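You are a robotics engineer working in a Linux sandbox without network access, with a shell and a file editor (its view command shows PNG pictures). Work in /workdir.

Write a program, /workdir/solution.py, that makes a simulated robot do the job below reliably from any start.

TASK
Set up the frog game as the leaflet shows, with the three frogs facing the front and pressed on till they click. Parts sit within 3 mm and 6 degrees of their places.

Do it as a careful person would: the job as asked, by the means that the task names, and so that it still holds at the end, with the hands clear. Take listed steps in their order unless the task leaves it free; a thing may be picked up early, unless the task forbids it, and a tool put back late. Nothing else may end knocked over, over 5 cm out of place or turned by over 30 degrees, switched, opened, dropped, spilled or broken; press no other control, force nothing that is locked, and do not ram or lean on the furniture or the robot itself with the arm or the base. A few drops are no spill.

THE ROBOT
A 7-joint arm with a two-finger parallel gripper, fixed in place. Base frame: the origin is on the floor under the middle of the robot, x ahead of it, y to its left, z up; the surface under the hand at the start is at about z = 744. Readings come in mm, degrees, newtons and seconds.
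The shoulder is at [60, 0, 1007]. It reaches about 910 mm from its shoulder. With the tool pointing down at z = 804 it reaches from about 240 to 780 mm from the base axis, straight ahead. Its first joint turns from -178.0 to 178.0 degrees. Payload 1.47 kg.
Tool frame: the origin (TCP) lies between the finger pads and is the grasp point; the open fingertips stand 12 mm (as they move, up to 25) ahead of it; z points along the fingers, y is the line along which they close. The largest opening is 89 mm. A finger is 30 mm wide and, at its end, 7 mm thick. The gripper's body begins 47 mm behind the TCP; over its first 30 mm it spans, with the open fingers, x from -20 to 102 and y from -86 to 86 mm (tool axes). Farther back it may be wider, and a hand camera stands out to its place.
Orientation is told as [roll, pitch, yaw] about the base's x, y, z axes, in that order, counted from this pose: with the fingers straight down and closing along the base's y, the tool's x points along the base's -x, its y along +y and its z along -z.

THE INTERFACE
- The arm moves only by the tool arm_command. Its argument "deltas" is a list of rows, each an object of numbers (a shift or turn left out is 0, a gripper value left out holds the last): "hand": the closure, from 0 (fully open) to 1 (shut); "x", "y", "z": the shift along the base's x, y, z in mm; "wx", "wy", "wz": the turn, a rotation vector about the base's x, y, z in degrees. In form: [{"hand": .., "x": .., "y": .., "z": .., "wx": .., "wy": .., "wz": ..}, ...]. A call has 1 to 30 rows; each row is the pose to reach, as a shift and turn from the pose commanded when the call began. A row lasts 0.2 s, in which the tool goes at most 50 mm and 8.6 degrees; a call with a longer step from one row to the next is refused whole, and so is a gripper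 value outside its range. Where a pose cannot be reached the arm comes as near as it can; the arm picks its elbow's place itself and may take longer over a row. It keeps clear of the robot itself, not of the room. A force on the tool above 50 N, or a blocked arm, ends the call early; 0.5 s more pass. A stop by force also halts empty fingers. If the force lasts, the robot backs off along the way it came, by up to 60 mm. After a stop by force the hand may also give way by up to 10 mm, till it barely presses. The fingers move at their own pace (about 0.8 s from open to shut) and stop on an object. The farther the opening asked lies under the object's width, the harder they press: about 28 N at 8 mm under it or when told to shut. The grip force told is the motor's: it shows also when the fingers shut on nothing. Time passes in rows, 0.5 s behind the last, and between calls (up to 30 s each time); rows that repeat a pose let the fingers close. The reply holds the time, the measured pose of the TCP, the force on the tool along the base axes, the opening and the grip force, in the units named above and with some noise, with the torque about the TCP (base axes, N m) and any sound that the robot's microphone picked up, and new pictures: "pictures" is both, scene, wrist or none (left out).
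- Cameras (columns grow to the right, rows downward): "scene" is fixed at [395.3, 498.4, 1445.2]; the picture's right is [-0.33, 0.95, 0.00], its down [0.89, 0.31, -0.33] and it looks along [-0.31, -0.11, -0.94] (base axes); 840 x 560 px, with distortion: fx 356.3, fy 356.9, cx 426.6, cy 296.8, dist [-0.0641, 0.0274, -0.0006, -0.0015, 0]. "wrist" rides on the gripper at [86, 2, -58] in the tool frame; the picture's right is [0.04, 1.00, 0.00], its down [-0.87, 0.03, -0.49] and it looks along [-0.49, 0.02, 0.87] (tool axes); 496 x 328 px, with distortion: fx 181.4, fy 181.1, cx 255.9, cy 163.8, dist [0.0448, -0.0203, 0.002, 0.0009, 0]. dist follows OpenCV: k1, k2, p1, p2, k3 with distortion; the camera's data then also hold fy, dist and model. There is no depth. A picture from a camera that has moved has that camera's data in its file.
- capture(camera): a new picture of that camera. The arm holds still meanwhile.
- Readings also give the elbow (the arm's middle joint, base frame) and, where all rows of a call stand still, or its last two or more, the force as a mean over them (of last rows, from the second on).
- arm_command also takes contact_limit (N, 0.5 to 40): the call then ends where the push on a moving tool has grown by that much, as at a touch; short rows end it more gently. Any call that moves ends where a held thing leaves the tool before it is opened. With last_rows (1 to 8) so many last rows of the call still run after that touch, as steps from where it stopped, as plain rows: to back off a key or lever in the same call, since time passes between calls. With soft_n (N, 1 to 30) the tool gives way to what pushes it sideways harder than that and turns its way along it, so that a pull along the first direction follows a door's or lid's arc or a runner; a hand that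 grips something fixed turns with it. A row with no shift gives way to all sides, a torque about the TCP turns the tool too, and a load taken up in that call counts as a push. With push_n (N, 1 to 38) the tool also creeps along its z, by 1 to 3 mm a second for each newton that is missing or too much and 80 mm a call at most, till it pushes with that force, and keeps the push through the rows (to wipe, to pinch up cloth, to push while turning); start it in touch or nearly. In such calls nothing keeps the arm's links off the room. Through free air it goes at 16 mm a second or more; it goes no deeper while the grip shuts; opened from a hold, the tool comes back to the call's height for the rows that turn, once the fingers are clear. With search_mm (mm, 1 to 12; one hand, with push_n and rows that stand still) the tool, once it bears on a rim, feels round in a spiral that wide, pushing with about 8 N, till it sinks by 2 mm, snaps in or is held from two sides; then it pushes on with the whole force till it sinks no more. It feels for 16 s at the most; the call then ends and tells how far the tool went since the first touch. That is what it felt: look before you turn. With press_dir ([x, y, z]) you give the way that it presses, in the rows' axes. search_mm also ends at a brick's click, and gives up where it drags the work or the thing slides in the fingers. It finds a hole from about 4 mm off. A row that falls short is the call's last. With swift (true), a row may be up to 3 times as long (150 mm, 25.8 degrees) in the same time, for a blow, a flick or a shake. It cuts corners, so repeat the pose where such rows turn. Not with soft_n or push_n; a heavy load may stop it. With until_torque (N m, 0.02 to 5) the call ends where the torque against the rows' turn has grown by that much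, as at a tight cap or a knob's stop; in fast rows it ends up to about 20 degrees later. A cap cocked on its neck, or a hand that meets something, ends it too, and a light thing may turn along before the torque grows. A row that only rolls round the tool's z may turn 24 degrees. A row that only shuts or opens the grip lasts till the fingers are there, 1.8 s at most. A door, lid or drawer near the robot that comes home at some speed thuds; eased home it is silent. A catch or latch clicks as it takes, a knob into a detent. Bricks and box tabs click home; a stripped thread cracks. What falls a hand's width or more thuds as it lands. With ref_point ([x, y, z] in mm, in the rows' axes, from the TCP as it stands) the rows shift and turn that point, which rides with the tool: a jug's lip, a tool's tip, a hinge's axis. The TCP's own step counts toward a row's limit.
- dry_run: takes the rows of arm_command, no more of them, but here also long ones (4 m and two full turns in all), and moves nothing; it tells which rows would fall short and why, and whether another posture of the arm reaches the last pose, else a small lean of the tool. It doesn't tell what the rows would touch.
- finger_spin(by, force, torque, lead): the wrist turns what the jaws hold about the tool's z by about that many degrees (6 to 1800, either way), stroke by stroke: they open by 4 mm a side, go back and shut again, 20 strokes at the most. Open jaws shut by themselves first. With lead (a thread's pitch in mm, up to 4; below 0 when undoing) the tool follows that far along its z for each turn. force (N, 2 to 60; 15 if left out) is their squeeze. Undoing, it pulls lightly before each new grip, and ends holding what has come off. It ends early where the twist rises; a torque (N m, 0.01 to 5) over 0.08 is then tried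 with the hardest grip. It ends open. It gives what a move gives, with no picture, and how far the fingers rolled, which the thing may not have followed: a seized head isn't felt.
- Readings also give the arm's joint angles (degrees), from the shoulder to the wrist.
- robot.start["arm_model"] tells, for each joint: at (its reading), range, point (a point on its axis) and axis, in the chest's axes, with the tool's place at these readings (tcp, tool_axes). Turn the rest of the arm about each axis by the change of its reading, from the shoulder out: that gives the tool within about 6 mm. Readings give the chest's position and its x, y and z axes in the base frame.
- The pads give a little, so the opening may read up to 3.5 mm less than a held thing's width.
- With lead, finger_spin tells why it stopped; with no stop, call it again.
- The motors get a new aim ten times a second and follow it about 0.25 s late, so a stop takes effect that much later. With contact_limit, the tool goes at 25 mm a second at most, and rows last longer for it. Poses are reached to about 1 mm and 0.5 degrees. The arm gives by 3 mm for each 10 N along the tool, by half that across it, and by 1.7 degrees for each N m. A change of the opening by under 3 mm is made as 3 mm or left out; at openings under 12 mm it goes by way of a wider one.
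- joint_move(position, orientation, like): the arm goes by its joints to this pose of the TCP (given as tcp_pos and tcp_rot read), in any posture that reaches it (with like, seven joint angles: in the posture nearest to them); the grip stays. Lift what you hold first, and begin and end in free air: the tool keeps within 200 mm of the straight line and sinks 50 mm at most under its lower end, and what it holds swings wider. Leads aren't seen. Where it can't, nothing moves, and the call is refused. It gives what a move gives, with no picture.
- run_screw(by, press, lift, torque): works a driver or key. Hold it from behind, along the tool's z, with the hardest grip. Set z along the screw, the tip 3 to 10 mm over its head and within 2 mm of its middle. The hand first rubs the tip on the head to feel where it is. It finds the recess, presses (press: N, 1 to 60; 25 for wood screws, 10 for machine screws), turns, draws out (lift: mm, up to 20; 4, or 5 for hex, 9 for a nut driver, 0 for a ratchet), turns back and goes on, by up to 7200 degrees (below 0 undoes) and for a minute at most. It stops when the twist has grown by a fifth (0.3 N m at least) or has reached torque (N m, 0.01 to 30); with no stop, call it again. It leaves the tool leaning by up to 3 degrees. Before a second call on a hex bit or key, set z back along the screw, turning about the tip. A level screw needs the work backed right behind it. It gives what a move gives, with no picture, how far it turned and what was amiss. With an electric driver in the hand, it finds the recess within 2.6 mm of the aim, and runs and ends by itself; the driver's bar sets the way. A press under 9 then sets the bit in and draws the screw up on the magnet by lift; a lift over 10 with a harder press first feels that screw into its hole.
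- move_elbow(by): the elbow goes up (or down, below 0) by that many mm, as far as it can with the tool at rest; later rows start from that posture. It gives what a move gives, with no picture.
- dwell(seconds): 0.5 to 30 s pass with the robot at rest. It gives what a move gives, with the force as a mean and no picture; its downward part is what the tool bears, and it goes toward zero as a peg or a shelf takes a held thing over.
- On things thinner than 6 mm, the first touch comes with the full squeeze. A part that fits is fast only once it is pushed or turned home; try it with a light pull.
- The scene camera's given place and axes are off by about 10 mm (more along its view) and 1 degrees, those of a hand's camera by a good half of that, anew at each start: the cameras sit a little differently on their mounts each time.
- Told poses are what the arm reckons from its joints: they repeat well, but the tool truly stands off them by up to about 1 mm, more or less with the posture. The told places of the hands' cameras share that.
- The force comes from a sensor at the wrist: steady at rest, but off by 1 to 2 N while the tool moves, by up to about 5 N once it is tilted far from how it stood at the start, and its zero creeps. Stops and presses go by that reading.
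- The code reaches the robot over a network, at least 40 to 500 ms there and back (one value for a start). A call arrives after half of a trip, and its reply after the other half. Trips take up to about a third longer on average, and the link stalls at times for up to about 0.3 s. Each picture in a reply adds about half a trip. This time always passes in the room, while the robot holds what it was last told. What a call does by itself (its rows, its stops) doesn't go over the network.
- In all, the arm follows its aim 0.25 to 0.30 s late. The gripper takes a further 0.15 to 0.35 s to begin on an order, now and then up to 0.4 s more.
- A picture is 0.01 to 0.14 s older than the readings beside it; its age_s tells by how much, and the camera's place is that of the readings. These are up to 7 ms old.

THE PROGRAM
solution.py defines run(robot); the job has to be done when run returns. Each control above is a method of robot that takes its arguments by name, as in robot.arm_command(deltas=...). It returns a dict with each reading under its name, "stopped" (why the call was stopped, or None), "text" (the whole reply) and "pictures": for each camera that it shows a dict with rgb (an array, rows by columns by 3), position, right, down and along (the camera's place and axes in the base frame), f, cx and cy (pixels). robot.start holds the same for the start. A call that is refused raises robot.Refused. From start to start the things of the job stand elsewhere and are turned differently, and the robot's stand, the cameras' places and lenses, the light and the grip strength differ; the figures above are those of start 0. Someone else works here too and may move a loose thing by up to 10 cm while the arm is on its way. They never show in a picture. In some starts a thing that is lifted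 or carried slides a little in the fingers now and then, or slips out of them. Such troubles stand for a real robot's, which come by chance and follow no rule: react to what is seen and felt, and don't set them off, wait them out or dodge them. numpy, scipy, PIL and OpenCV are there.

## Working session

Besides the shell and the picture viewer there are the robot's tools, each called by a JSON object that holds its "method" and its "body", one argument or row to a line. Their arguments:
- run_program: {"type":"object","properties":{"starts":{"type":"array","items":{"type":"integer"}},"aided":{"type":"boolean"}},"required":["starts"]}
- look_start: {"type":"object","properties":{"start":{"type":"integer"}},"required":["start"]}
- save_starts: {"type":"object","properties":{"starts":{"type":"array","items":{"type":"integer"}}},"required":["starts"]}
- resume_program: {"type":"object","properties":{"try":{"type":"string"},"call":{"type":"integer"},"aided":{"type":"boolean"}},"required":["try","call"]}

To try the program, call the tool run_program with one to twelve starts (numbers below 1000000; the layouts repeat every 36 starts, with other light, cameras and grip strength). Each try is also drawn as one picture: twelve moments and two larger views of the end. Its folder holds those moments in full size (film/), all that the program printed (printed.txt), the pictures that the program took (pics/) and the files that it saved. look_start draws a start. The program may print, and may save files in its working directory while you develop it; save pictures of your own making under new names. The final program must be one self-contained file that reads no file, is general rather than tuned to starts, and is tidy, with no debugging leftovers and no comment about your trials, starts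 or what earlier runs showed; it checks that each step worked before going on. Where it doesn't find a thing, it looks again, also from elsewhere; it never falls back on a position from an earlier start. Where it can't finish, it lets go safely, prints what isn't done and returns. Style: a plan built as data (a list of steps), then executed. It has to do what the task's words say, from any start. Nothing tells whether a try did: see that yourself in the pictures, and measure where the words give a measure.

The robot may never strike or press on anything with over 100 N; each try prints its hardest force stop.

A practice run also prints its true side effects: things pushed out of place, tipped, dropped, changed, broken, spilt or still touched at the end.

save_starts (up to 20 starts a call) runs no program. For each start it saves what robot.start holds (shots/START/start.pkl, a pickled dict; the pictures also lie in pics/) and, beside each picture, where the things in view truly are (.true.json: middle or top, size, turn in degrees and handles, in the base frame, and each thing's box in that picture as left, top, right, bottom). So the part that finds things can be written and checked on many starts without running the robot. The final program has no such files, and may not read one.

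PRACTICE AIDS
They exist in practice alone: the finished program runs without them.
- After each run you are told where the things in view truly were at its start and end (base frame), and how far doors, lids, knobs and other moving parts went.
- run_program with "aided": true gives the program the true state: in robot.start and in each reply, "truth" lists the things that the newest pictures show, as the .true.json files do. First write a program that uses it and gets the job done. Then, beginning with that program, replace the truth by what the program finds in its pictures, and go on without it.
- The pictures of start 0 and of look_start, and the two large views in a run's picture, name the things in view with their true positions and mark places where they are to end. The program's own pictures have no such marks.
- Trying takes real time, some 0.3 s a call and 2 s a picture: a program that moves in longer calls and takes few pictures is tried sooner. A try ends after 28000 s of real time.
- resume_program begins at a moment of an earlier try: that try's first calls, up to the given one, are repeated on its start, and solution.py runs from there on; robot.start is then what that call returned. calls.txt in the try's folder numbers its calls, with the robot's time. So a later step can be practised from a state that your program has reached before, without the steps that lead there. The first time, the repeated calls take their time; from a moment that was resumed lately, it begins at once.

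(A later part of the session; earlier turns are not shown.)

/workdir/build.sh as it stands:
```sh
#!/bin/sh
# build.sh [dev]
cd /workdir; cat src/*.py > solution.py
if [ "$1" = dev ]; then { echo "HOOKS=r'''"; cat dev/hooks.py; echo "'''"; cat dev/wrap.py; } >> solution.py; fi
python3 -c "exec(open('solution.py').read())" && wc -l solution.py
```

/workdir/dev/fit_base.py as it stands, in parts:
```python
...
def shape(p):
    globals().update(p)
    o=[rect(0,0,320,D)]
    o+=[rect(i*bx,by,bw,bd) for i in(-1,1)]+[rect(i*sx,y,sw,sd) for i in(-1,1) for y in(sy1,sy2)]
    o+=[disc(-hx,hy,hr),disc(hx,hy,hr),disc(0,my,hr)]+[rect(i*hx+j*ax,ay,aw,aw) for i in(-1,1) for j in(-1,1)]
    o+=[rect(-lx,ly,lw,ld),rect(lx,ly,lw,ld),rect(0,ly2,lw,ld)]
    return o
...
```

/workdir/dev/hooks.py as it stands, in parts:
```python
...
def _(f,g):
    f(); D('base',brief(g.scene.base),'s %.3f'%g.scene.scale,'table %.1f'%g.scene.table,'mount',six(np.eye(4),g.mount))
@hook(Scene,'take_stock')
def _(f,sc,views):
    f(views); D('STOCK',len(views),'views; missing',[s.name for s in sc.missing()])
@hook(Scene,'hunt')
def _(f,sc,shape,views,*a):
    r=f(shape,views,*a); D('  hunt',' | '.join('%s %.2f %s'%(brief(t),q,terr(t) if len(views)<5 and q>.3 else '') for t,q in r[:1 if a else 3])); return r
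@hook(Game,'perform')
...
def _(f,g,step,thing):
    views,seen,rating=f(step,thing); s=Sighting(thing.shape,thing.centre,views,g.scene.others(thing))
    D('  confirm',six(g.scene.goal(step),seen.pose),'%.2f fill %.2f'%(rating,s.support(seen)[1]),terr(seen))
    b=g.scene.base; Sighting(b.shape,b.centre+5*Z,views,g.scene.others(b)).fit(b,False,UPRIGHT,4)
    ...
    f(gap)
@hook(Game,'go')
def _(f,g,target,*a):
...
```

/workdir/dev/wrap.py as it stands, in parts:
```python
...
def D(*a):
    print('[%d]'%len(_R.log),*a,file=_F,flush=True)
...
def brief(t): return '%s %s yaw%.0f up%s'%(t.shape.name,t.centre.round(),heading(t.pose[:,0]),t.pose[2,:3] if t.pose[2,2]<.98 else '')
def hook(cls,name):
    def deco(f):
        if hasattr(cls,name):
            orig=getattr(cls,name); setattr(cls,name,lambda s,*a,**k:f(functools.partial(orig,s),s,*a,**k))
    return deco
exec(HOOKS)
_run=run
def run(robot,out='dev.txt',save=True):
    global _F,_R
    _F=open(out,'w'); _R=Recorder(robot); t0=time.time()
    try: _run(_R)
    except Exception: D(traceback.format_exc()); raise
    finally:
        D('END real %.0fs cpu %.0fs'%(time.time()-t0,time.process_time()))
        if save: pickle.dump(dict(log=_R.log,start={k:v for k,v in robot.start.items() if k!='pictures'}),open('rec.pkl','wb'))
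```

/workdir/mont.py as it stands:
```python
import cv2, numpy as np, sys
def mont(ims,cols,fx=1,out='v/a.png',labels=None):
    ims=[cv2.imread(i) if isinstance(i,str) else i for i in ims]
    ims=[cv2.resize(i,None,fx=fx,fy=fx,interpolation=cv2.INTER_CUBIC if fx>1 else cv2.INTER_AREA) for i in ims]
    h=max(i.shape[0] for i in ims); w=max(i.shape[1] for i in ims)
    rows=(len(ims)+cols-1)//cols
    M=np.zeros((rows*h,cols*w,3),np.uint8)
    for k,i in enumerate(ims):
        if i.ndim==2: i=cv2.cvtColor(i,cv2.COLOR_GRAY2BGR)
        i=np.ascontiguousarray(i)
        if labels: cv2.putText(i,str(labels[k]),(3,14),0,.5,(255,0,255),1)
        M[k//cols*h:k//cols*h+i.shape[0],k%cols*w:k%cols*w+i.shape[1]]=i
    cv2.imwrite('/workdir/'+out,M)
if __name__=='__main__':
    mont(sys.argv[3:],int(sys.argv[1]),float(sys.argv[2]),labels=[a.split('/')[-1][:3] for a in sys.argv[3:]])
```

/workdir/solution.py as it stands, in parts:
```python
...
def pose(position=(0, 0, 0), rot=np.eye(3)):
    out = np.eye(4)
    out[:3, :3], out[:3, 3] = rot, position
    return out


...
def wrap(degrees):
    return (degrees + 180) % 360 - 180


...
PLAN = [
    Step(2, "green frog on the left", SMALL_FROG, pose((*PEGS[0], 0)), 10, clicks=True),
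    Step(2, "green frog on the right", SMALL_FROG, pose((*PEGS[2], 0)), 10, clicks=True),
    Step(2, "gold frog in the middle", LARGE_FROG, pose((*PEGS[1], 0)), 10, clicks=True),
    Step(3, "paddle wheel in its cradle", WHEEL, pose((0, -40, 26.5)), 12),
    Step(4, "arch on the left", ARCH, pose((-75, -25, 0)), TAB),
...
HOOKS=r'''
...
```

```bash
cd /workdir && python3 - <<'E'
from dev.ed import sub
sub('dev/wrap.py',("exec(HOOKS)","""EV=[]
def pack(t): return (t.shape.name,t.shape.radius,t.pose.copy())
def event(kind,sc,views=(),**k): EV.append(dict(kind=kind,n=len(_R.log),views=[v.n for v in views],things=[pack(t) for t in sc.things],**k))
exec(HOOKS)"""),("dict(log=_R.log,","dict(ev=EV,log=_R.log,"),("def run(robot,out='dev.txt',save=True):","def run(robot,out='dev.txt',save='rec.pkl'):"),("open('rec.pkl','wb')","open(save,'wb')"))
sub('dev/hooks.py',("    f(); D('base'","    f(); event('mount',g.scene,mount=g.mount,scale=g.scene.scale); D('base'"),
("    f(views); D('STOCK'","    event('stock',sc,views,placed=[pack(t) for t in sc.placed.values()]); f(views); D('  fixtures',*[brief(t) for t in sc.things if t.shape.colour=='pale' and not t.shape.faces]); D('STOCK'"),
("    r=f(shape,views,*a); D('  hunt'","    if not a: event('hunt',sc,views,shape=shape.name)\n    r=f(shape,views,*a); D('  hunt'"),
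("    views,seen,rating=f(step,thing);","    views,seen,rating=f(step,thing); event('confirm',g.scene,views,step=PLAN.index(step),i=g.scene.things.index(thing));"),
("@hook(Game,'go')","""@hook(Game,'look')
def _(f,g):
    v=f(); v.n=len(_R.log); _R.log[-1][2].update(tool=g.arm.pose,gap=g.arm.gap); return v
@hook(Game,'check_hold')
def _(f,g,*a):
    h=pack(g.held)
    try: return f(*a)
    finally: event('hold',g.scene,held=h)
@hook(Planner,'transfer')
def _(f,p,thing,goal,*a):
    if not a: event('transfer',p.scene,i=p.scene.things.index(thing),goal=goal)
    return f(thing,goal,*a)
@hook(Game,'go')"""))
E
cat > dev/replay.py <<'E'
import sys,pickle,cv2,runpy,glob
d=glob.glob('/workdir/runs/%s*'%sys.argv[1])[0]; R=pickle.load(open(d+'/rec.pkl','rb'))
class Robot:
    class Refused(Exception): pass
    start=R['start']; i=0
    def __getattr__(s,name):
        def call(**kw):
            n,k,rep=R['log'][s.i]; s.i+=1; assert n==name,(s.i,n,name)
            if isinstance(rep,str): raise s.Refused(rep)
            return dict(rep,pictures={c:dict(p,rgb=cv2.imread(d+'/pics/%03d_%s.png'%(s.i+1,c))[...,::-1]) for c,p in rep['pictures'].items()})
        return call
runpy.run_path('/workdir/solution.py')['run'](Robot(),'/tmp/dev2.txt','/tmp/rec2.pkl')
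E
ls runs/015_start138/pics | head -8 | tr '\n' ' '; ls runs/015_start138/pics | wc -l; head -8 runs/015_start138/calls.txt; grep -c capture runs/015_start138/calls.txt; du -sh runs/015_start138; df -h /workdir | tail -1
```

```text
000_scene.json 000_scene.png 000_wrist.json 000_wrist.png 004_wrist.json 004_wrist.png 007_wrist.json 007_wrist.png 1352
1 6.7 s arm_command
2 9.3 s arm_command
3 9.6 s capture
4 14.2 s arm_command
5 14.4 s capture
6 18.3 s arm_command
7 18.6 s capture
8 22.4 s arm_command
674
151M	runs/015_start138
/dev/vda        252G  2.3G   79G   3% /
```

```bash
cd /workdir && ./build.sh dev && cp solution.py /tmp/sol_replay.py && sed -i "s#runpy.run_path('/workdir/solution.py')#runpy.run_path(sys.argv[2] if sys.argv[2:] else '/workdir/solution.py')#" dev/replay.py && (nohup python3 dev/replay.py 015 /tmp/sol_replay.py > /tmp/replay.out 2>&1 &) ; P=runs/015_start138/pics; python3 mont.py 3 1 $P/048_wrist.png $P/650_wrist.png $P/652_wrist.png $P/1098_wrist.png $P/1010_wrist.png $P/1013_wrist.png $P/1411_wrist.png $P/1413_wrist.png $P/1745_wrist.png 2>&1 | tail -1; ls $P | grep -P '^(100[7-9]|101[0-3]|14(09|1[0-3])).*png' | tr '\n' ' '
```

```text
1458 solution.py

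1013_wrist.png 1410_wrist.png 1412_wrist.png 
```

View /workdir/v/a.png

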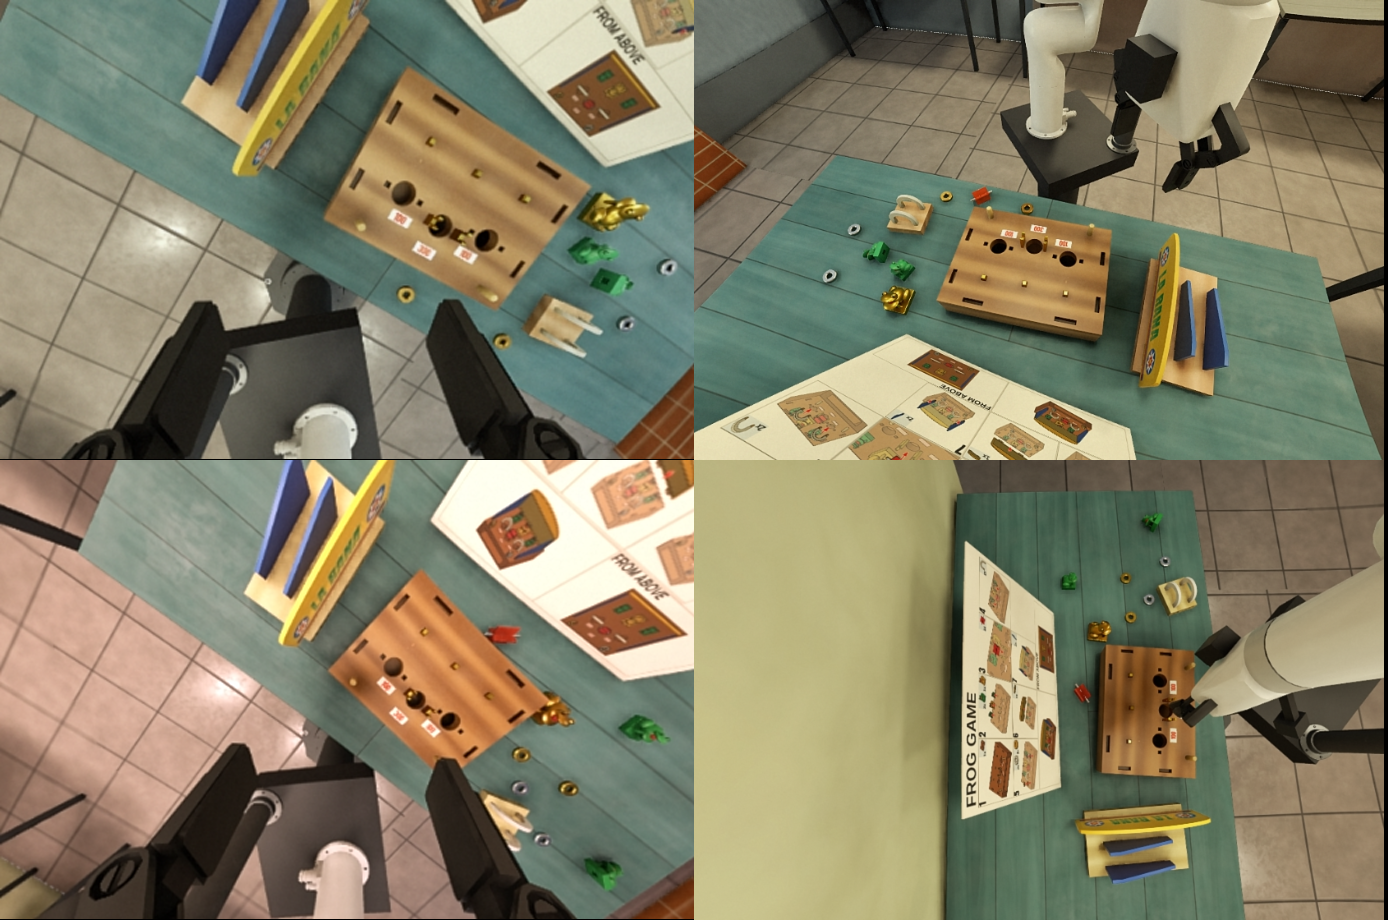

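```bash
cd /workdir && P=runs/015_start138/pics; python3 mont.py 3 1 $P/048_wrist.png $P/650_wrist.png $P/652_wrist.png $P/1098_wrist.png $P/1013_wrist.png $P/1410_wrist.png $P/1412_wrist.png $P/1745_wrist.png 2>&1 | tail -3; for n in 048 650 652 1098 1745; do ls $P/${n}_wrist.png; done; grep -n capture runs/015_start138/calls.txt | awk -F: '$1>1400 && $1<1415'; cat /tmp/replay.out
```

```text
         ~~~~~~~~~~^^^^^^^^^^^^^^^^^^^^^^^^^^^^^^^^^^^^^^^^^^^^^^^^^^^^^^^^^^^^^^^^^^^^^^^^^^^^^^
cv2.error: OpenCV(4.12.0) /io/opencv/modules/imgproc/src/resize.cpp:4208: error: (-215:Assertion failed) !ssize.empty() in function 'resize'

runs/015_start138/pics/1745_wrist.png
1402:1402 3672.8 s capture
1404:1404 3677.1 s capture
1406:1406 3682.4 s capture
1408:1408 3690.0 s capture
1410:1410 3704.0 s capture
1412:1412 3709.0 s capture
[ WARN:0@0.785] global loadsave.cpp:275 findDecoder imread_('/workdir/runs/015_start138/pics/006_wrist.png'): can't open/read file: check file path/integrity
Traceback (most recent call last):
  File "/workdir/dev/replay.py", line 12, in <module>
    runpy.run_path(sys.argv[2] if sys.argv[2:] else '/workdir/solution.py')['run'](Robot(),'/tmp/dev2.txt','/tmp/rec2.pkl')
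    ~~~~~~~~~~~~~~~~~~~~~~~~~~~~~~~~~~~~~~~~~~~~~~~~~~~~~~~~~~~~~~~~~~~~~~~~~~~~~~^^^^^^^^^^^^^^^^^^^^^^^^^^^^^^^^^^^^^^^^^
  File "/tmp/sol_replay.py", line 1454, in run
    try: _run(_R)
         ~~~~^^^^
  File "/tmp/sol_replay.py", line 1342, in run
    game.get_bearings()
    ~~~~~~~~~~~~~~~~~^^
  File "/tmp/sol_replay.py", line 1444, in <lambda>
    orig=getattr(cls,name); setattr(cls,name,lambda s,*a,**k:f(functools.partial(orig,s),s,*a,**k))
                                                             ~^^^^^^^^^^^^^^^^^^^^^^^^^^^^^^^^^^^^
  File "<string>", line 4, in _
  File "/tmp/sol_replay.py", line 1136, in get_bearings
    views.append(self.look())
                 ~~~~~~~~~^^
  File "/tmp/sol_replay.py", line 1444, in <lambda>
    orig=getattr(cls,name); setattr(cls,name,lambda s,*a,**k:f(functools.partial(orig,s),s,*a,**k))
                                                             ~^^^^^^^^^^^^^^^^^^^^^^^^^^^^^^^^^^^^
  File "<string>", line 50, in _
  File "/tmp/sol_replay.py", line 1093, in look
    view = View(self.robot.capture(camera="wrist")["pictures"]["wrist"], self.arm.pose, self.arm.gap, self.mount)
                ~~~~~~~~~~~~~~~~~~^^^^^^^^^^^^^^^^
  File "/tmp/sol_replay.py", line 1422, in call
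    try: rep=getattr(s.r,name)(**kw)
             ~~~~~~~~~~~~~~~~~^^^^^^
  File "/workdir/dev/replay.py", line 10, in call
    return dict(rep,pictures={c:dict(p,rgb=cv2.imread(d+'/pics/%03d_%s.png'%(s.i+1,c))[...,::-1]) for c,p in rep['pictures'].items()})
                                           ~~~~~~~~~~~~~~~~~~~~~~~~~~~~~~~~~~~~~~~~~~~^^^^^^^^^^
TypeError: 'NoneType' object is not subscriptablels: cannot access 'runs/015_start138/pics/048_wrist.png': No such file or directory
ls: cannot access 'runs/015_start138/pics/650_wrist.png': No such file or directory
ls: cannot access 'runs/015_start138/pics/652_wrist.png': No such file or directory
ls: cannot access 'runs/015_start138/pics/1098_wrist.png': No such file or directory
```

```bash
cd /workdir && python3 - <<'E'
from dev.ed import sub
sub('dev/replay.py',("d+'/pics/%03d_%s.png'%(s.i+1,c)","d+'/pics/%03d_%s.png'%(s.i+sum(l[0]=='capture' for l in R['log'][:s.i]),c)"))
E
(nohup python3 dev/replay.py 015 /tmp/sol_replay.py > /tmp/replay.out 2>&1 &)
cat > pm.py <<'E'
import sys,glob
from mont import mont
d=glob.glob('runs/%s*'%sys.argv[1])[0]; C=[int(l.split()[0]) for l in open(d+'/calls.txt') if 'capture' in l]
N=[max(c for c in C if c<=int(a)) for a in sys.argv[2:]]
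mont([d+'/pics/%03d_wrist.png'%(n+C.index(n)+1) for n in N],min(3,len(N)),1,labels=N)
E
python3 pm.py 015 47 649 651 1097 1012 1410 1412 1744 1442; sleep 5; cat /tmp/replay.out
```

```text
[ WARN:0@0.906] global loadsave.cpp:275 findDecoder imread_('/workdir/runs/015_start138/pics/010_wrist.png'): can't open/read file: check file path/integrity
Traceback (most recent call last):
  File "/workdir/dev/replay.py", line 12, in <module>
    runpy.run_path(sys.argv[2] if sys.argv[2:] else '/workdir/solution.py')['run'](Robot(),'/tmp/dev2.txt','/tmp/rec2.pkl')
    ~~~~~~~~~~~~~~~~~~~~~~~~~~~~~~~~~~~~~~~~~~~~~~~~~~~~~~~~~~~~~~~~~~~~~~~~~~~~~~^^^^^^^^^^^^^^^^^^^^^^^^^^^^^^^^^^^^^^^^^
  File "/tmp/sol_replay.py", line 1454, in run
    try: _run(_R)
         ~~~~^^^^
  File "/tmp/sol_replay.py", line 1342, in run
    game.get_bearings()
    ~~~~~~~~~~~~~~~~~^^
  File "/tmp/sol_replay.py", line 1444, in <lambda>
    orig=getattr(cls,name); setattr(cls,name,lambda s,*a,**k:f(functools.partial(orig,s),s,*a,**k))
                                                             ~^^^^^^^^^^^^^^^^^^^^^^^^^^^^^^^^^^^^
  File "<string>", line 4, in _
  File "/tmp/sol_replay.py", line 1136, in get_bearings
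    views.append(self.look())
                 ~~~~~~~~~^^
  File "/tmp/sol_replay.py", line 1444, in <lambda>
    orig=getattr(cls,name); setattr(cls,name,lambda s,*a,**k:f(functools.partial(orig,s),s,*a,**k))
                                                             ~^^^^^^^^^^^^^^^^^^^^^^^^^^^^^^^^^^^^
  File "<string>", line 50, in _
  File "/tmp/sol_replay.py", line 1093, in look
    view = View(self.robot.capture(camera="wrist")["pictures"]["wrist"], self.arm.pose, self.arm.gap, self.mount)
                ~~~~~~~~~~~~~~~~~~^^^^^^^^^^^^^^^^
  File "/tmp/sol_replay.py", line 1422, in call
    try: rep=getattr(s.r,name)(**kw)
             ~~~~~~~~~~~~~~~~~^^^^^^
  File "/workdir/dev/replay.py", line 10, in call
    return dict(rep,pictures={c:dict(p,rgb=cv2.imread(d+'/pics/%03d_%s.png'%(s.i+sum(l[0]=='capture' for l in R['log'][:s.i]),c))[...,::-1]) for c,p in rep['pictures'].items()})
                                           ~~~~~~~~~~~~~~~~~~~~~~~~~~~~~~~~~~~~~~~~~~~~~~~~~~~~~~~~~~~~~~~~~~~~~~~~~~~~~~~~~~~~~~^^^^^^^^^^
TypeError: 'NoneType' object is not subscriptable[ WARN:0@0.007] global loadsave.cpp:275 findDecoder imread_('runs/015_start138/pics/067_wrist.png'): can't open/read file: check file path/integrity
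[ WARN:0@0.022] global loadsave.cpp:275 findDecoder imread_('runs/015_start138/pics/1360_wrist.png'): can't open/read file: check file path/integrity
[ WARN:0@0.022] global loadsave.cpp:275 findDecoder imread_('runs/015_start138/pics/1916_wrist.png'): can't open/read file: check file path/integrity
[ WARN:0@0.022] global loadsave.cpp:275 findDecoder imread_('runs/015_start138/pics/1919_wrist.png'): can't open/read file: check file path/integrity
[ WARN:0@0.022] global loadsave.cpp:275 findDecoder imread_('runs/015_start138/pics/2401_wrist.png'): can't open/read file: check file path/integrity
[ WARN:0@0.022] global loadsave.cpp:275 findDecoder imread_('runs/015_start138/pics/1963_wrist.png'): can't open/read file: check file path/integrity
Traceback (most recent call last):
  File "/workdir/pm.py", line 5, in <module>
    mont([d+'/pics/%03d_wrist.png'%(n+C.index(n)+1) for n in N],min(3,len(N)),1,labels=N)
    ~~~~^^^^^^^^^^^^^^^^^^^^^^^^^^^^^^^^^^^^^^^^^^^^^^^^^^^^^^^^^^^^^^^^^^^^^^^^^^^^^^^^^
  File "/workdir/mont.py", line 4, in mont
    ims=[cv2.resize(i,None,fx=fx,fy=fx,interpolation=cv2.INTER_CUBIC if fx>1 else cv2.INTER_AREA) for i in ims]
         ~~~~~~~~~~^^^^^^^^^^^^^^^^^^^^^^^^^^^^^^^^^^^^^^^^^^^^^^^^^^^^^^^^^^^^^^^^^^^^^^^^^^^^^^
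cv2.error: OpenCV(4.12.0) /io/opencv/modules/imgproc/src/resize.cpp:4208: error: (-215:Assertion failed) !ssize.empty() in function 'resize'
```

View /workdir/v/a.png

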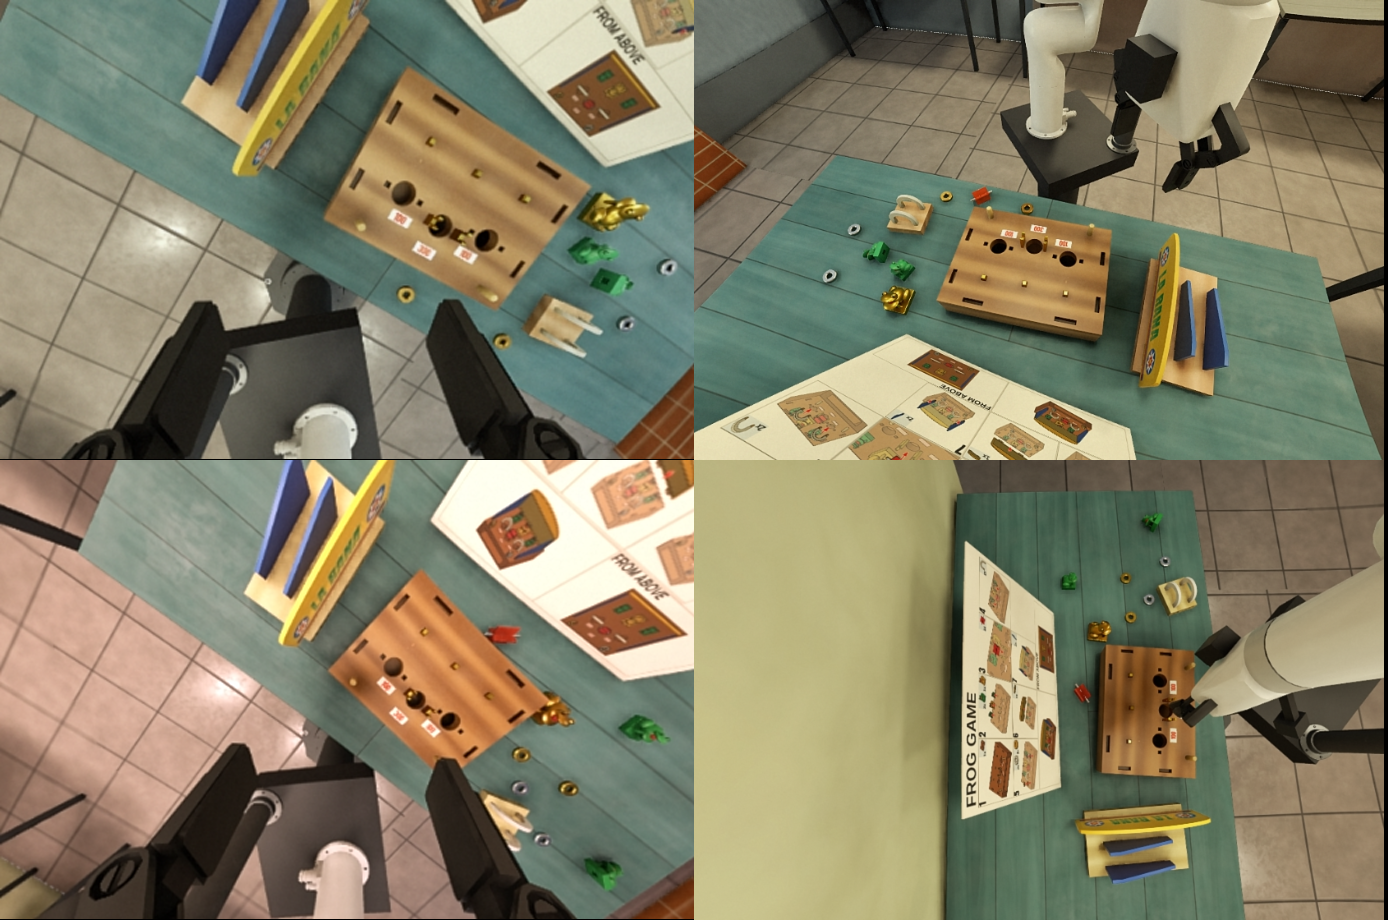

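```bash
cd /workdir && cat > dev/files.py <<'E'
import glob
def rundir(a): return glob.glob('/workdir/runs/%s%s'%(a.replace('/','_start'),'' if '/' in a else '*'))[0]
def files(d):
    C=[int(l.split()[0]) for l in open(d+'/calls.txt') if 'capture' in l]
    F=sorted(glob.glob(d+'/pics/*_wrist.png'),key=lambda f:int(f.split('/')[-1].split('_')[0]))[1:]
    assert len(C)==len(F),(len(C),len(F)); return dict(zip(C,F))
E
cat > pm.py <<'E'
import sys
from mont import mont
from dev.files import *
F=files(rundir(sys.argv[1])); N=[max(c for c in F if c<=int(a)) for a in sys.argv[2:]]
mont([F[n] for n in N],min(3,len(N)),1,labels=N)
E
python3 - <<'E'
from dev.ed import sub
sub('dev/replay.py',("d+'/pics/%03d_%s.png'%(s.i+sum(l[0]=='capture' for l in R['log'][:s.i]),c)","F[s.i]"),("d=glob.glob('/workdir/runs/%s*'%sys.argv[1])[0];","from files import *\nd=rundir(sys.argv[1]); F=files(d);"))
E
(nohup python3 dev/replay.py 015 /tmp/sol_replay.py > /tmp/replay.out 2>&1 &); python3 pm.py 015 47 649 651 1097 1012 1410 1412 1744 1442 2>&1 | tail -2; sleep 8; tail -2 /tmp/replay.out; ls -l v/a.png
```

```text
-rw-r--r-- 1 agent agent 1885103 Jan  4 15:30 v/a.png
```

View /workdir/v/a.png

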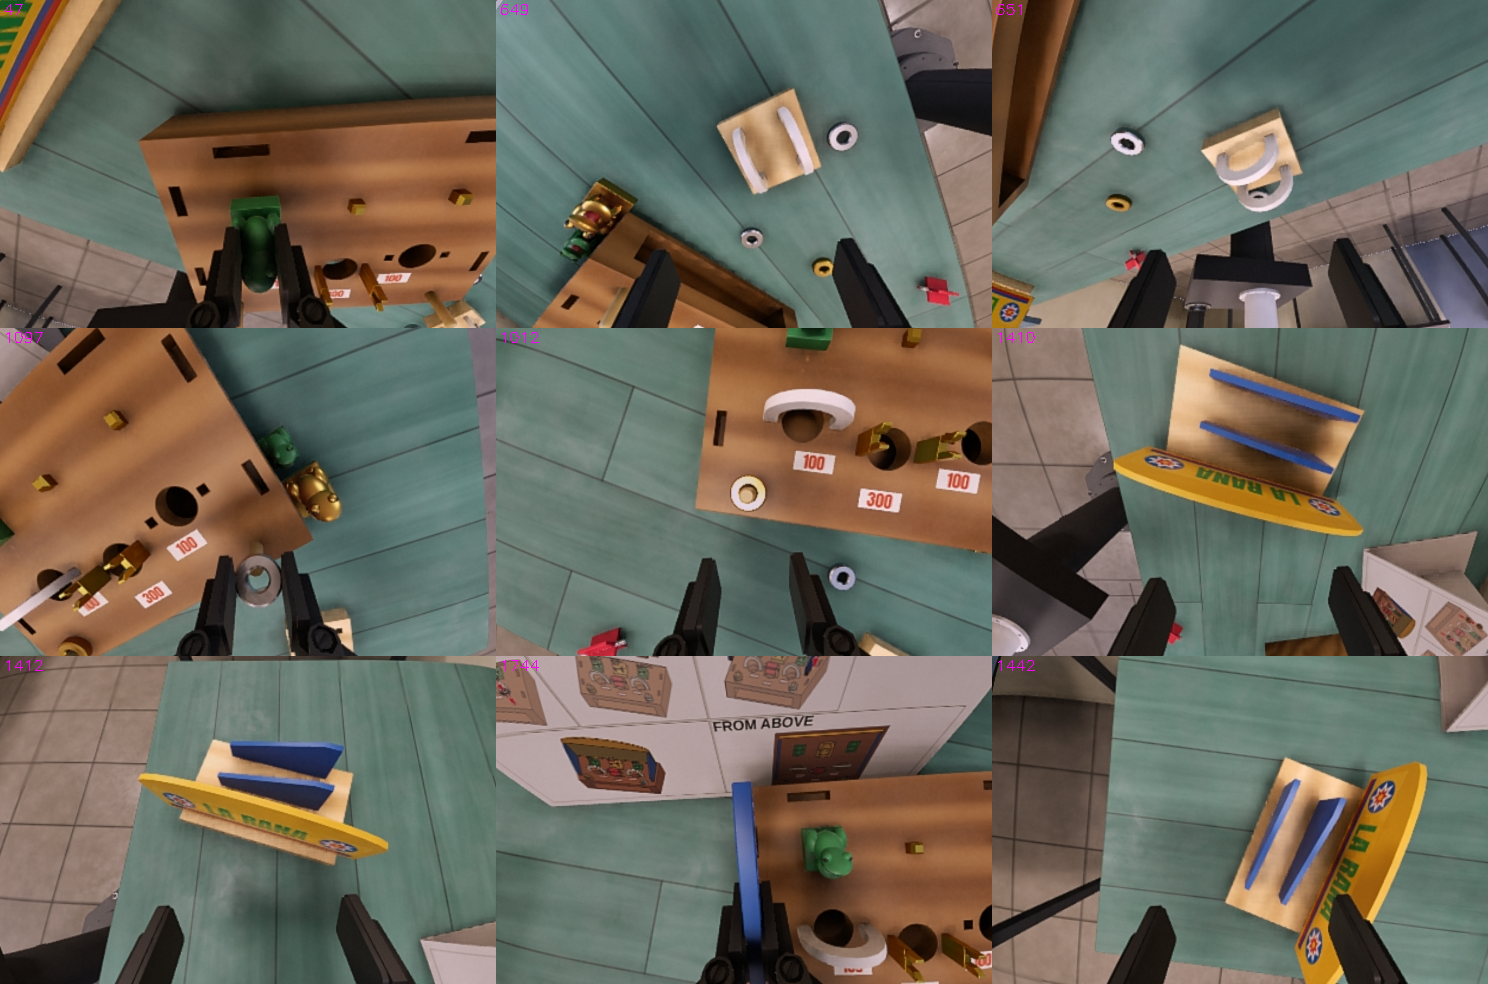

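```bash
cd /workdir && python3 - <<'E'
import pickle
L=pickle.load(open('runs/015_start138/rec.pkl','rb'))['log']
for n in [44,45,46,48,49,50,51,52,53,54,55,76,77,78,133,134,135,136,137,1741,1742,1743,1749,1750]:
    k,kw,r=L[n-1]
    if k!='capture': print(n,len(kw['deltas']),r['t'],r['tcp_pos'],r['force'],r['ft_torque'],r['finger_gap'],r['gripper_force'],r.get('heard',''))
print(L[1749][2]['text'][-420:]); print(L[46][2].keys())
E
tail -1 /tmp/dev2.txt | cut -c1-100; cat /tmp/replay.out | tail -2
```

```text
44 1 118.4 [693.1, 323.9, 768.6] [-0.1, -0.3, 0.3] [0.07, -0.05, 0.02] 32.9 27.7 
45 4 120.6 [693.2, 323.7, 789.9] [-1.2, -0.6, 2.8] [0.04, -0.06, -0.01] 21.6 14.7 
46 19 125.4 [271.8, 569.7, 869.6] [-0.3, -0.6, -0.4] [0.1, -0.06, 0.01] 21.6 26.2 
48 4 127.6 [272.4, 570.2, 857.6] [-2.4, -6.5, 11.5] [-0.18, -0.01, -0.03] 21.6 26.9 
49 3 129.0 [272.5, 570.2, 857.4] [-3.9, -10.0, 21.8] [-0.39, 0.06, -0.04] 21.6 26.4 
50 2 130.2 [272.1, 569.5, 856.5] [-5.1, -14.5, 32.2] [-0.42, -0.05, -0.12] 21.6 27.2 snap
51 2 131.4 [272.1, 569.9, 856.2] [-7.1, -19.6, 42.3] [-0.58, 0.13, -0.13] 21.6 27.5 
52 8 132.6 [272.1, 570.0, 856.1] [-1.5, -3.5, 2.8] [-0.06, -0.01, -0.06] 21.6 27.4 
53 3 139.0 [271.9, 568.6, 856.2] [-1.2, -2.6, 1.2] [0.06, -0.05, 0.02] 21.6 27.8 
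54 2 140.2 [271.9, 568.7, 856.2] [-1.6, -1.5, -7.5] [0.15, -0.1, 0.02] 21.6 27.5 
55 2 141.4 [273.0, 568.9, 858.4] [-0.2, -1.6, -12.6] [0.16, -0.01, -0.01] 21.6 26.2 
76 1 190.8 [271.9, 568.2, 835.4] [-0.3, -0.6, 0.8] [0.08, -0.05, 0.11] 32.9 27.8 
77 4 192.5 [273.9, 566.6, 852.3] [2.4, -0.7, -15.1] [0.26, 0.22, 0.3] 32.9 27.7 
78 2 193.7 [270.7, 568.6, 854.4] [1.8, -1.3, -16.1] [0.28, 0.35, 0.16] 33.1 27.8 
133 1 337.5 [419.1, 571.3, 837.1] [-0.5, -0.2, 0.1] [0.02, -0.03, -0.03] 32.9 27.7 
134 4 339.1 [419.1, 569.2, 852.9] [1.5, -1.7, -15.8] [0.13, 0.35, 0.01] 32.9 27.9 
135 2 341.2 [419.4, 571.9, 859.7] [0.6, -2.0, -15.8] [0.07, 0.38, -0.17] 33.1 28.0 
136 2 342.4 [418.7, 572.0, 858.9] [-1.5, -0.4, -13.5] [-0.11, 0.14, -0.18] 33.1 28.4 
137 2 343.6 [418.3, 571.4, 858.0] [-2.8, 1.5, -12.5] [-0.09, 0.17, -0.12] 33.1 28.1 
1741 1 4590.1 [57.6, 780.6, 802.7] [-3.7, -2.6, 2.9] [0.2, -0.33, 0.04] 7.7 28.1 
1742 6 4592.1 [57.2, 781.1, 842.0] [-3.3, -2.4, 2.4] [0.17, -0.29, 0.03] 7.7 27.3 
1743 23 4597.9 [536.1, 560.8, 889.6] [-3.4, -2.3, 2.4] [0.09, -0.39, -0.12] 7.7 27.7 
1749 9 4605.7 [536.7, 561.1, 860.6] [-3.7, -2.3, 2.3] [0.14, -0.39, -0.16] 7.7 27.5 
1750 3 4621.9 [530.8, 550.8, 849.3] [-4.1, -1.9, 11.8] [0.14, -0.49, 0.3] 7.7 28.4 
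t_torque: [0.14, -0.49, 0.3]
finger_gap: 7.7
gripper_force: 28.4
joint angles: [25.7, 44.2, 26.8, 91.3, -19.9, 18.9, -6.9]
elbow: [264.2, 124.0, 1184.0]
joints allow a turn about the tool's z of: [230.0, -190.0]
the tool went since the first touch: [-6.0, -10.2, -1.2]
chest position: [-0.4, -0.4, 1006.9]
chest axes: [[1.0, 0.0, 0.0002], [0.0, 1.0, 0.0002], [-0.0002, -0.0002, 1.0]]
stops so far: 3, the hardest at 53 N
dict_keys(['stopped', 'text', 'taken', 'truth', 'pictures'])
[179]   fit/track_base 4 [ 0.1  2.5 -0.  -0.   0.   0.3] agree 0.97 fill 0.46 <err [-1.1 -2.5] top-3
```

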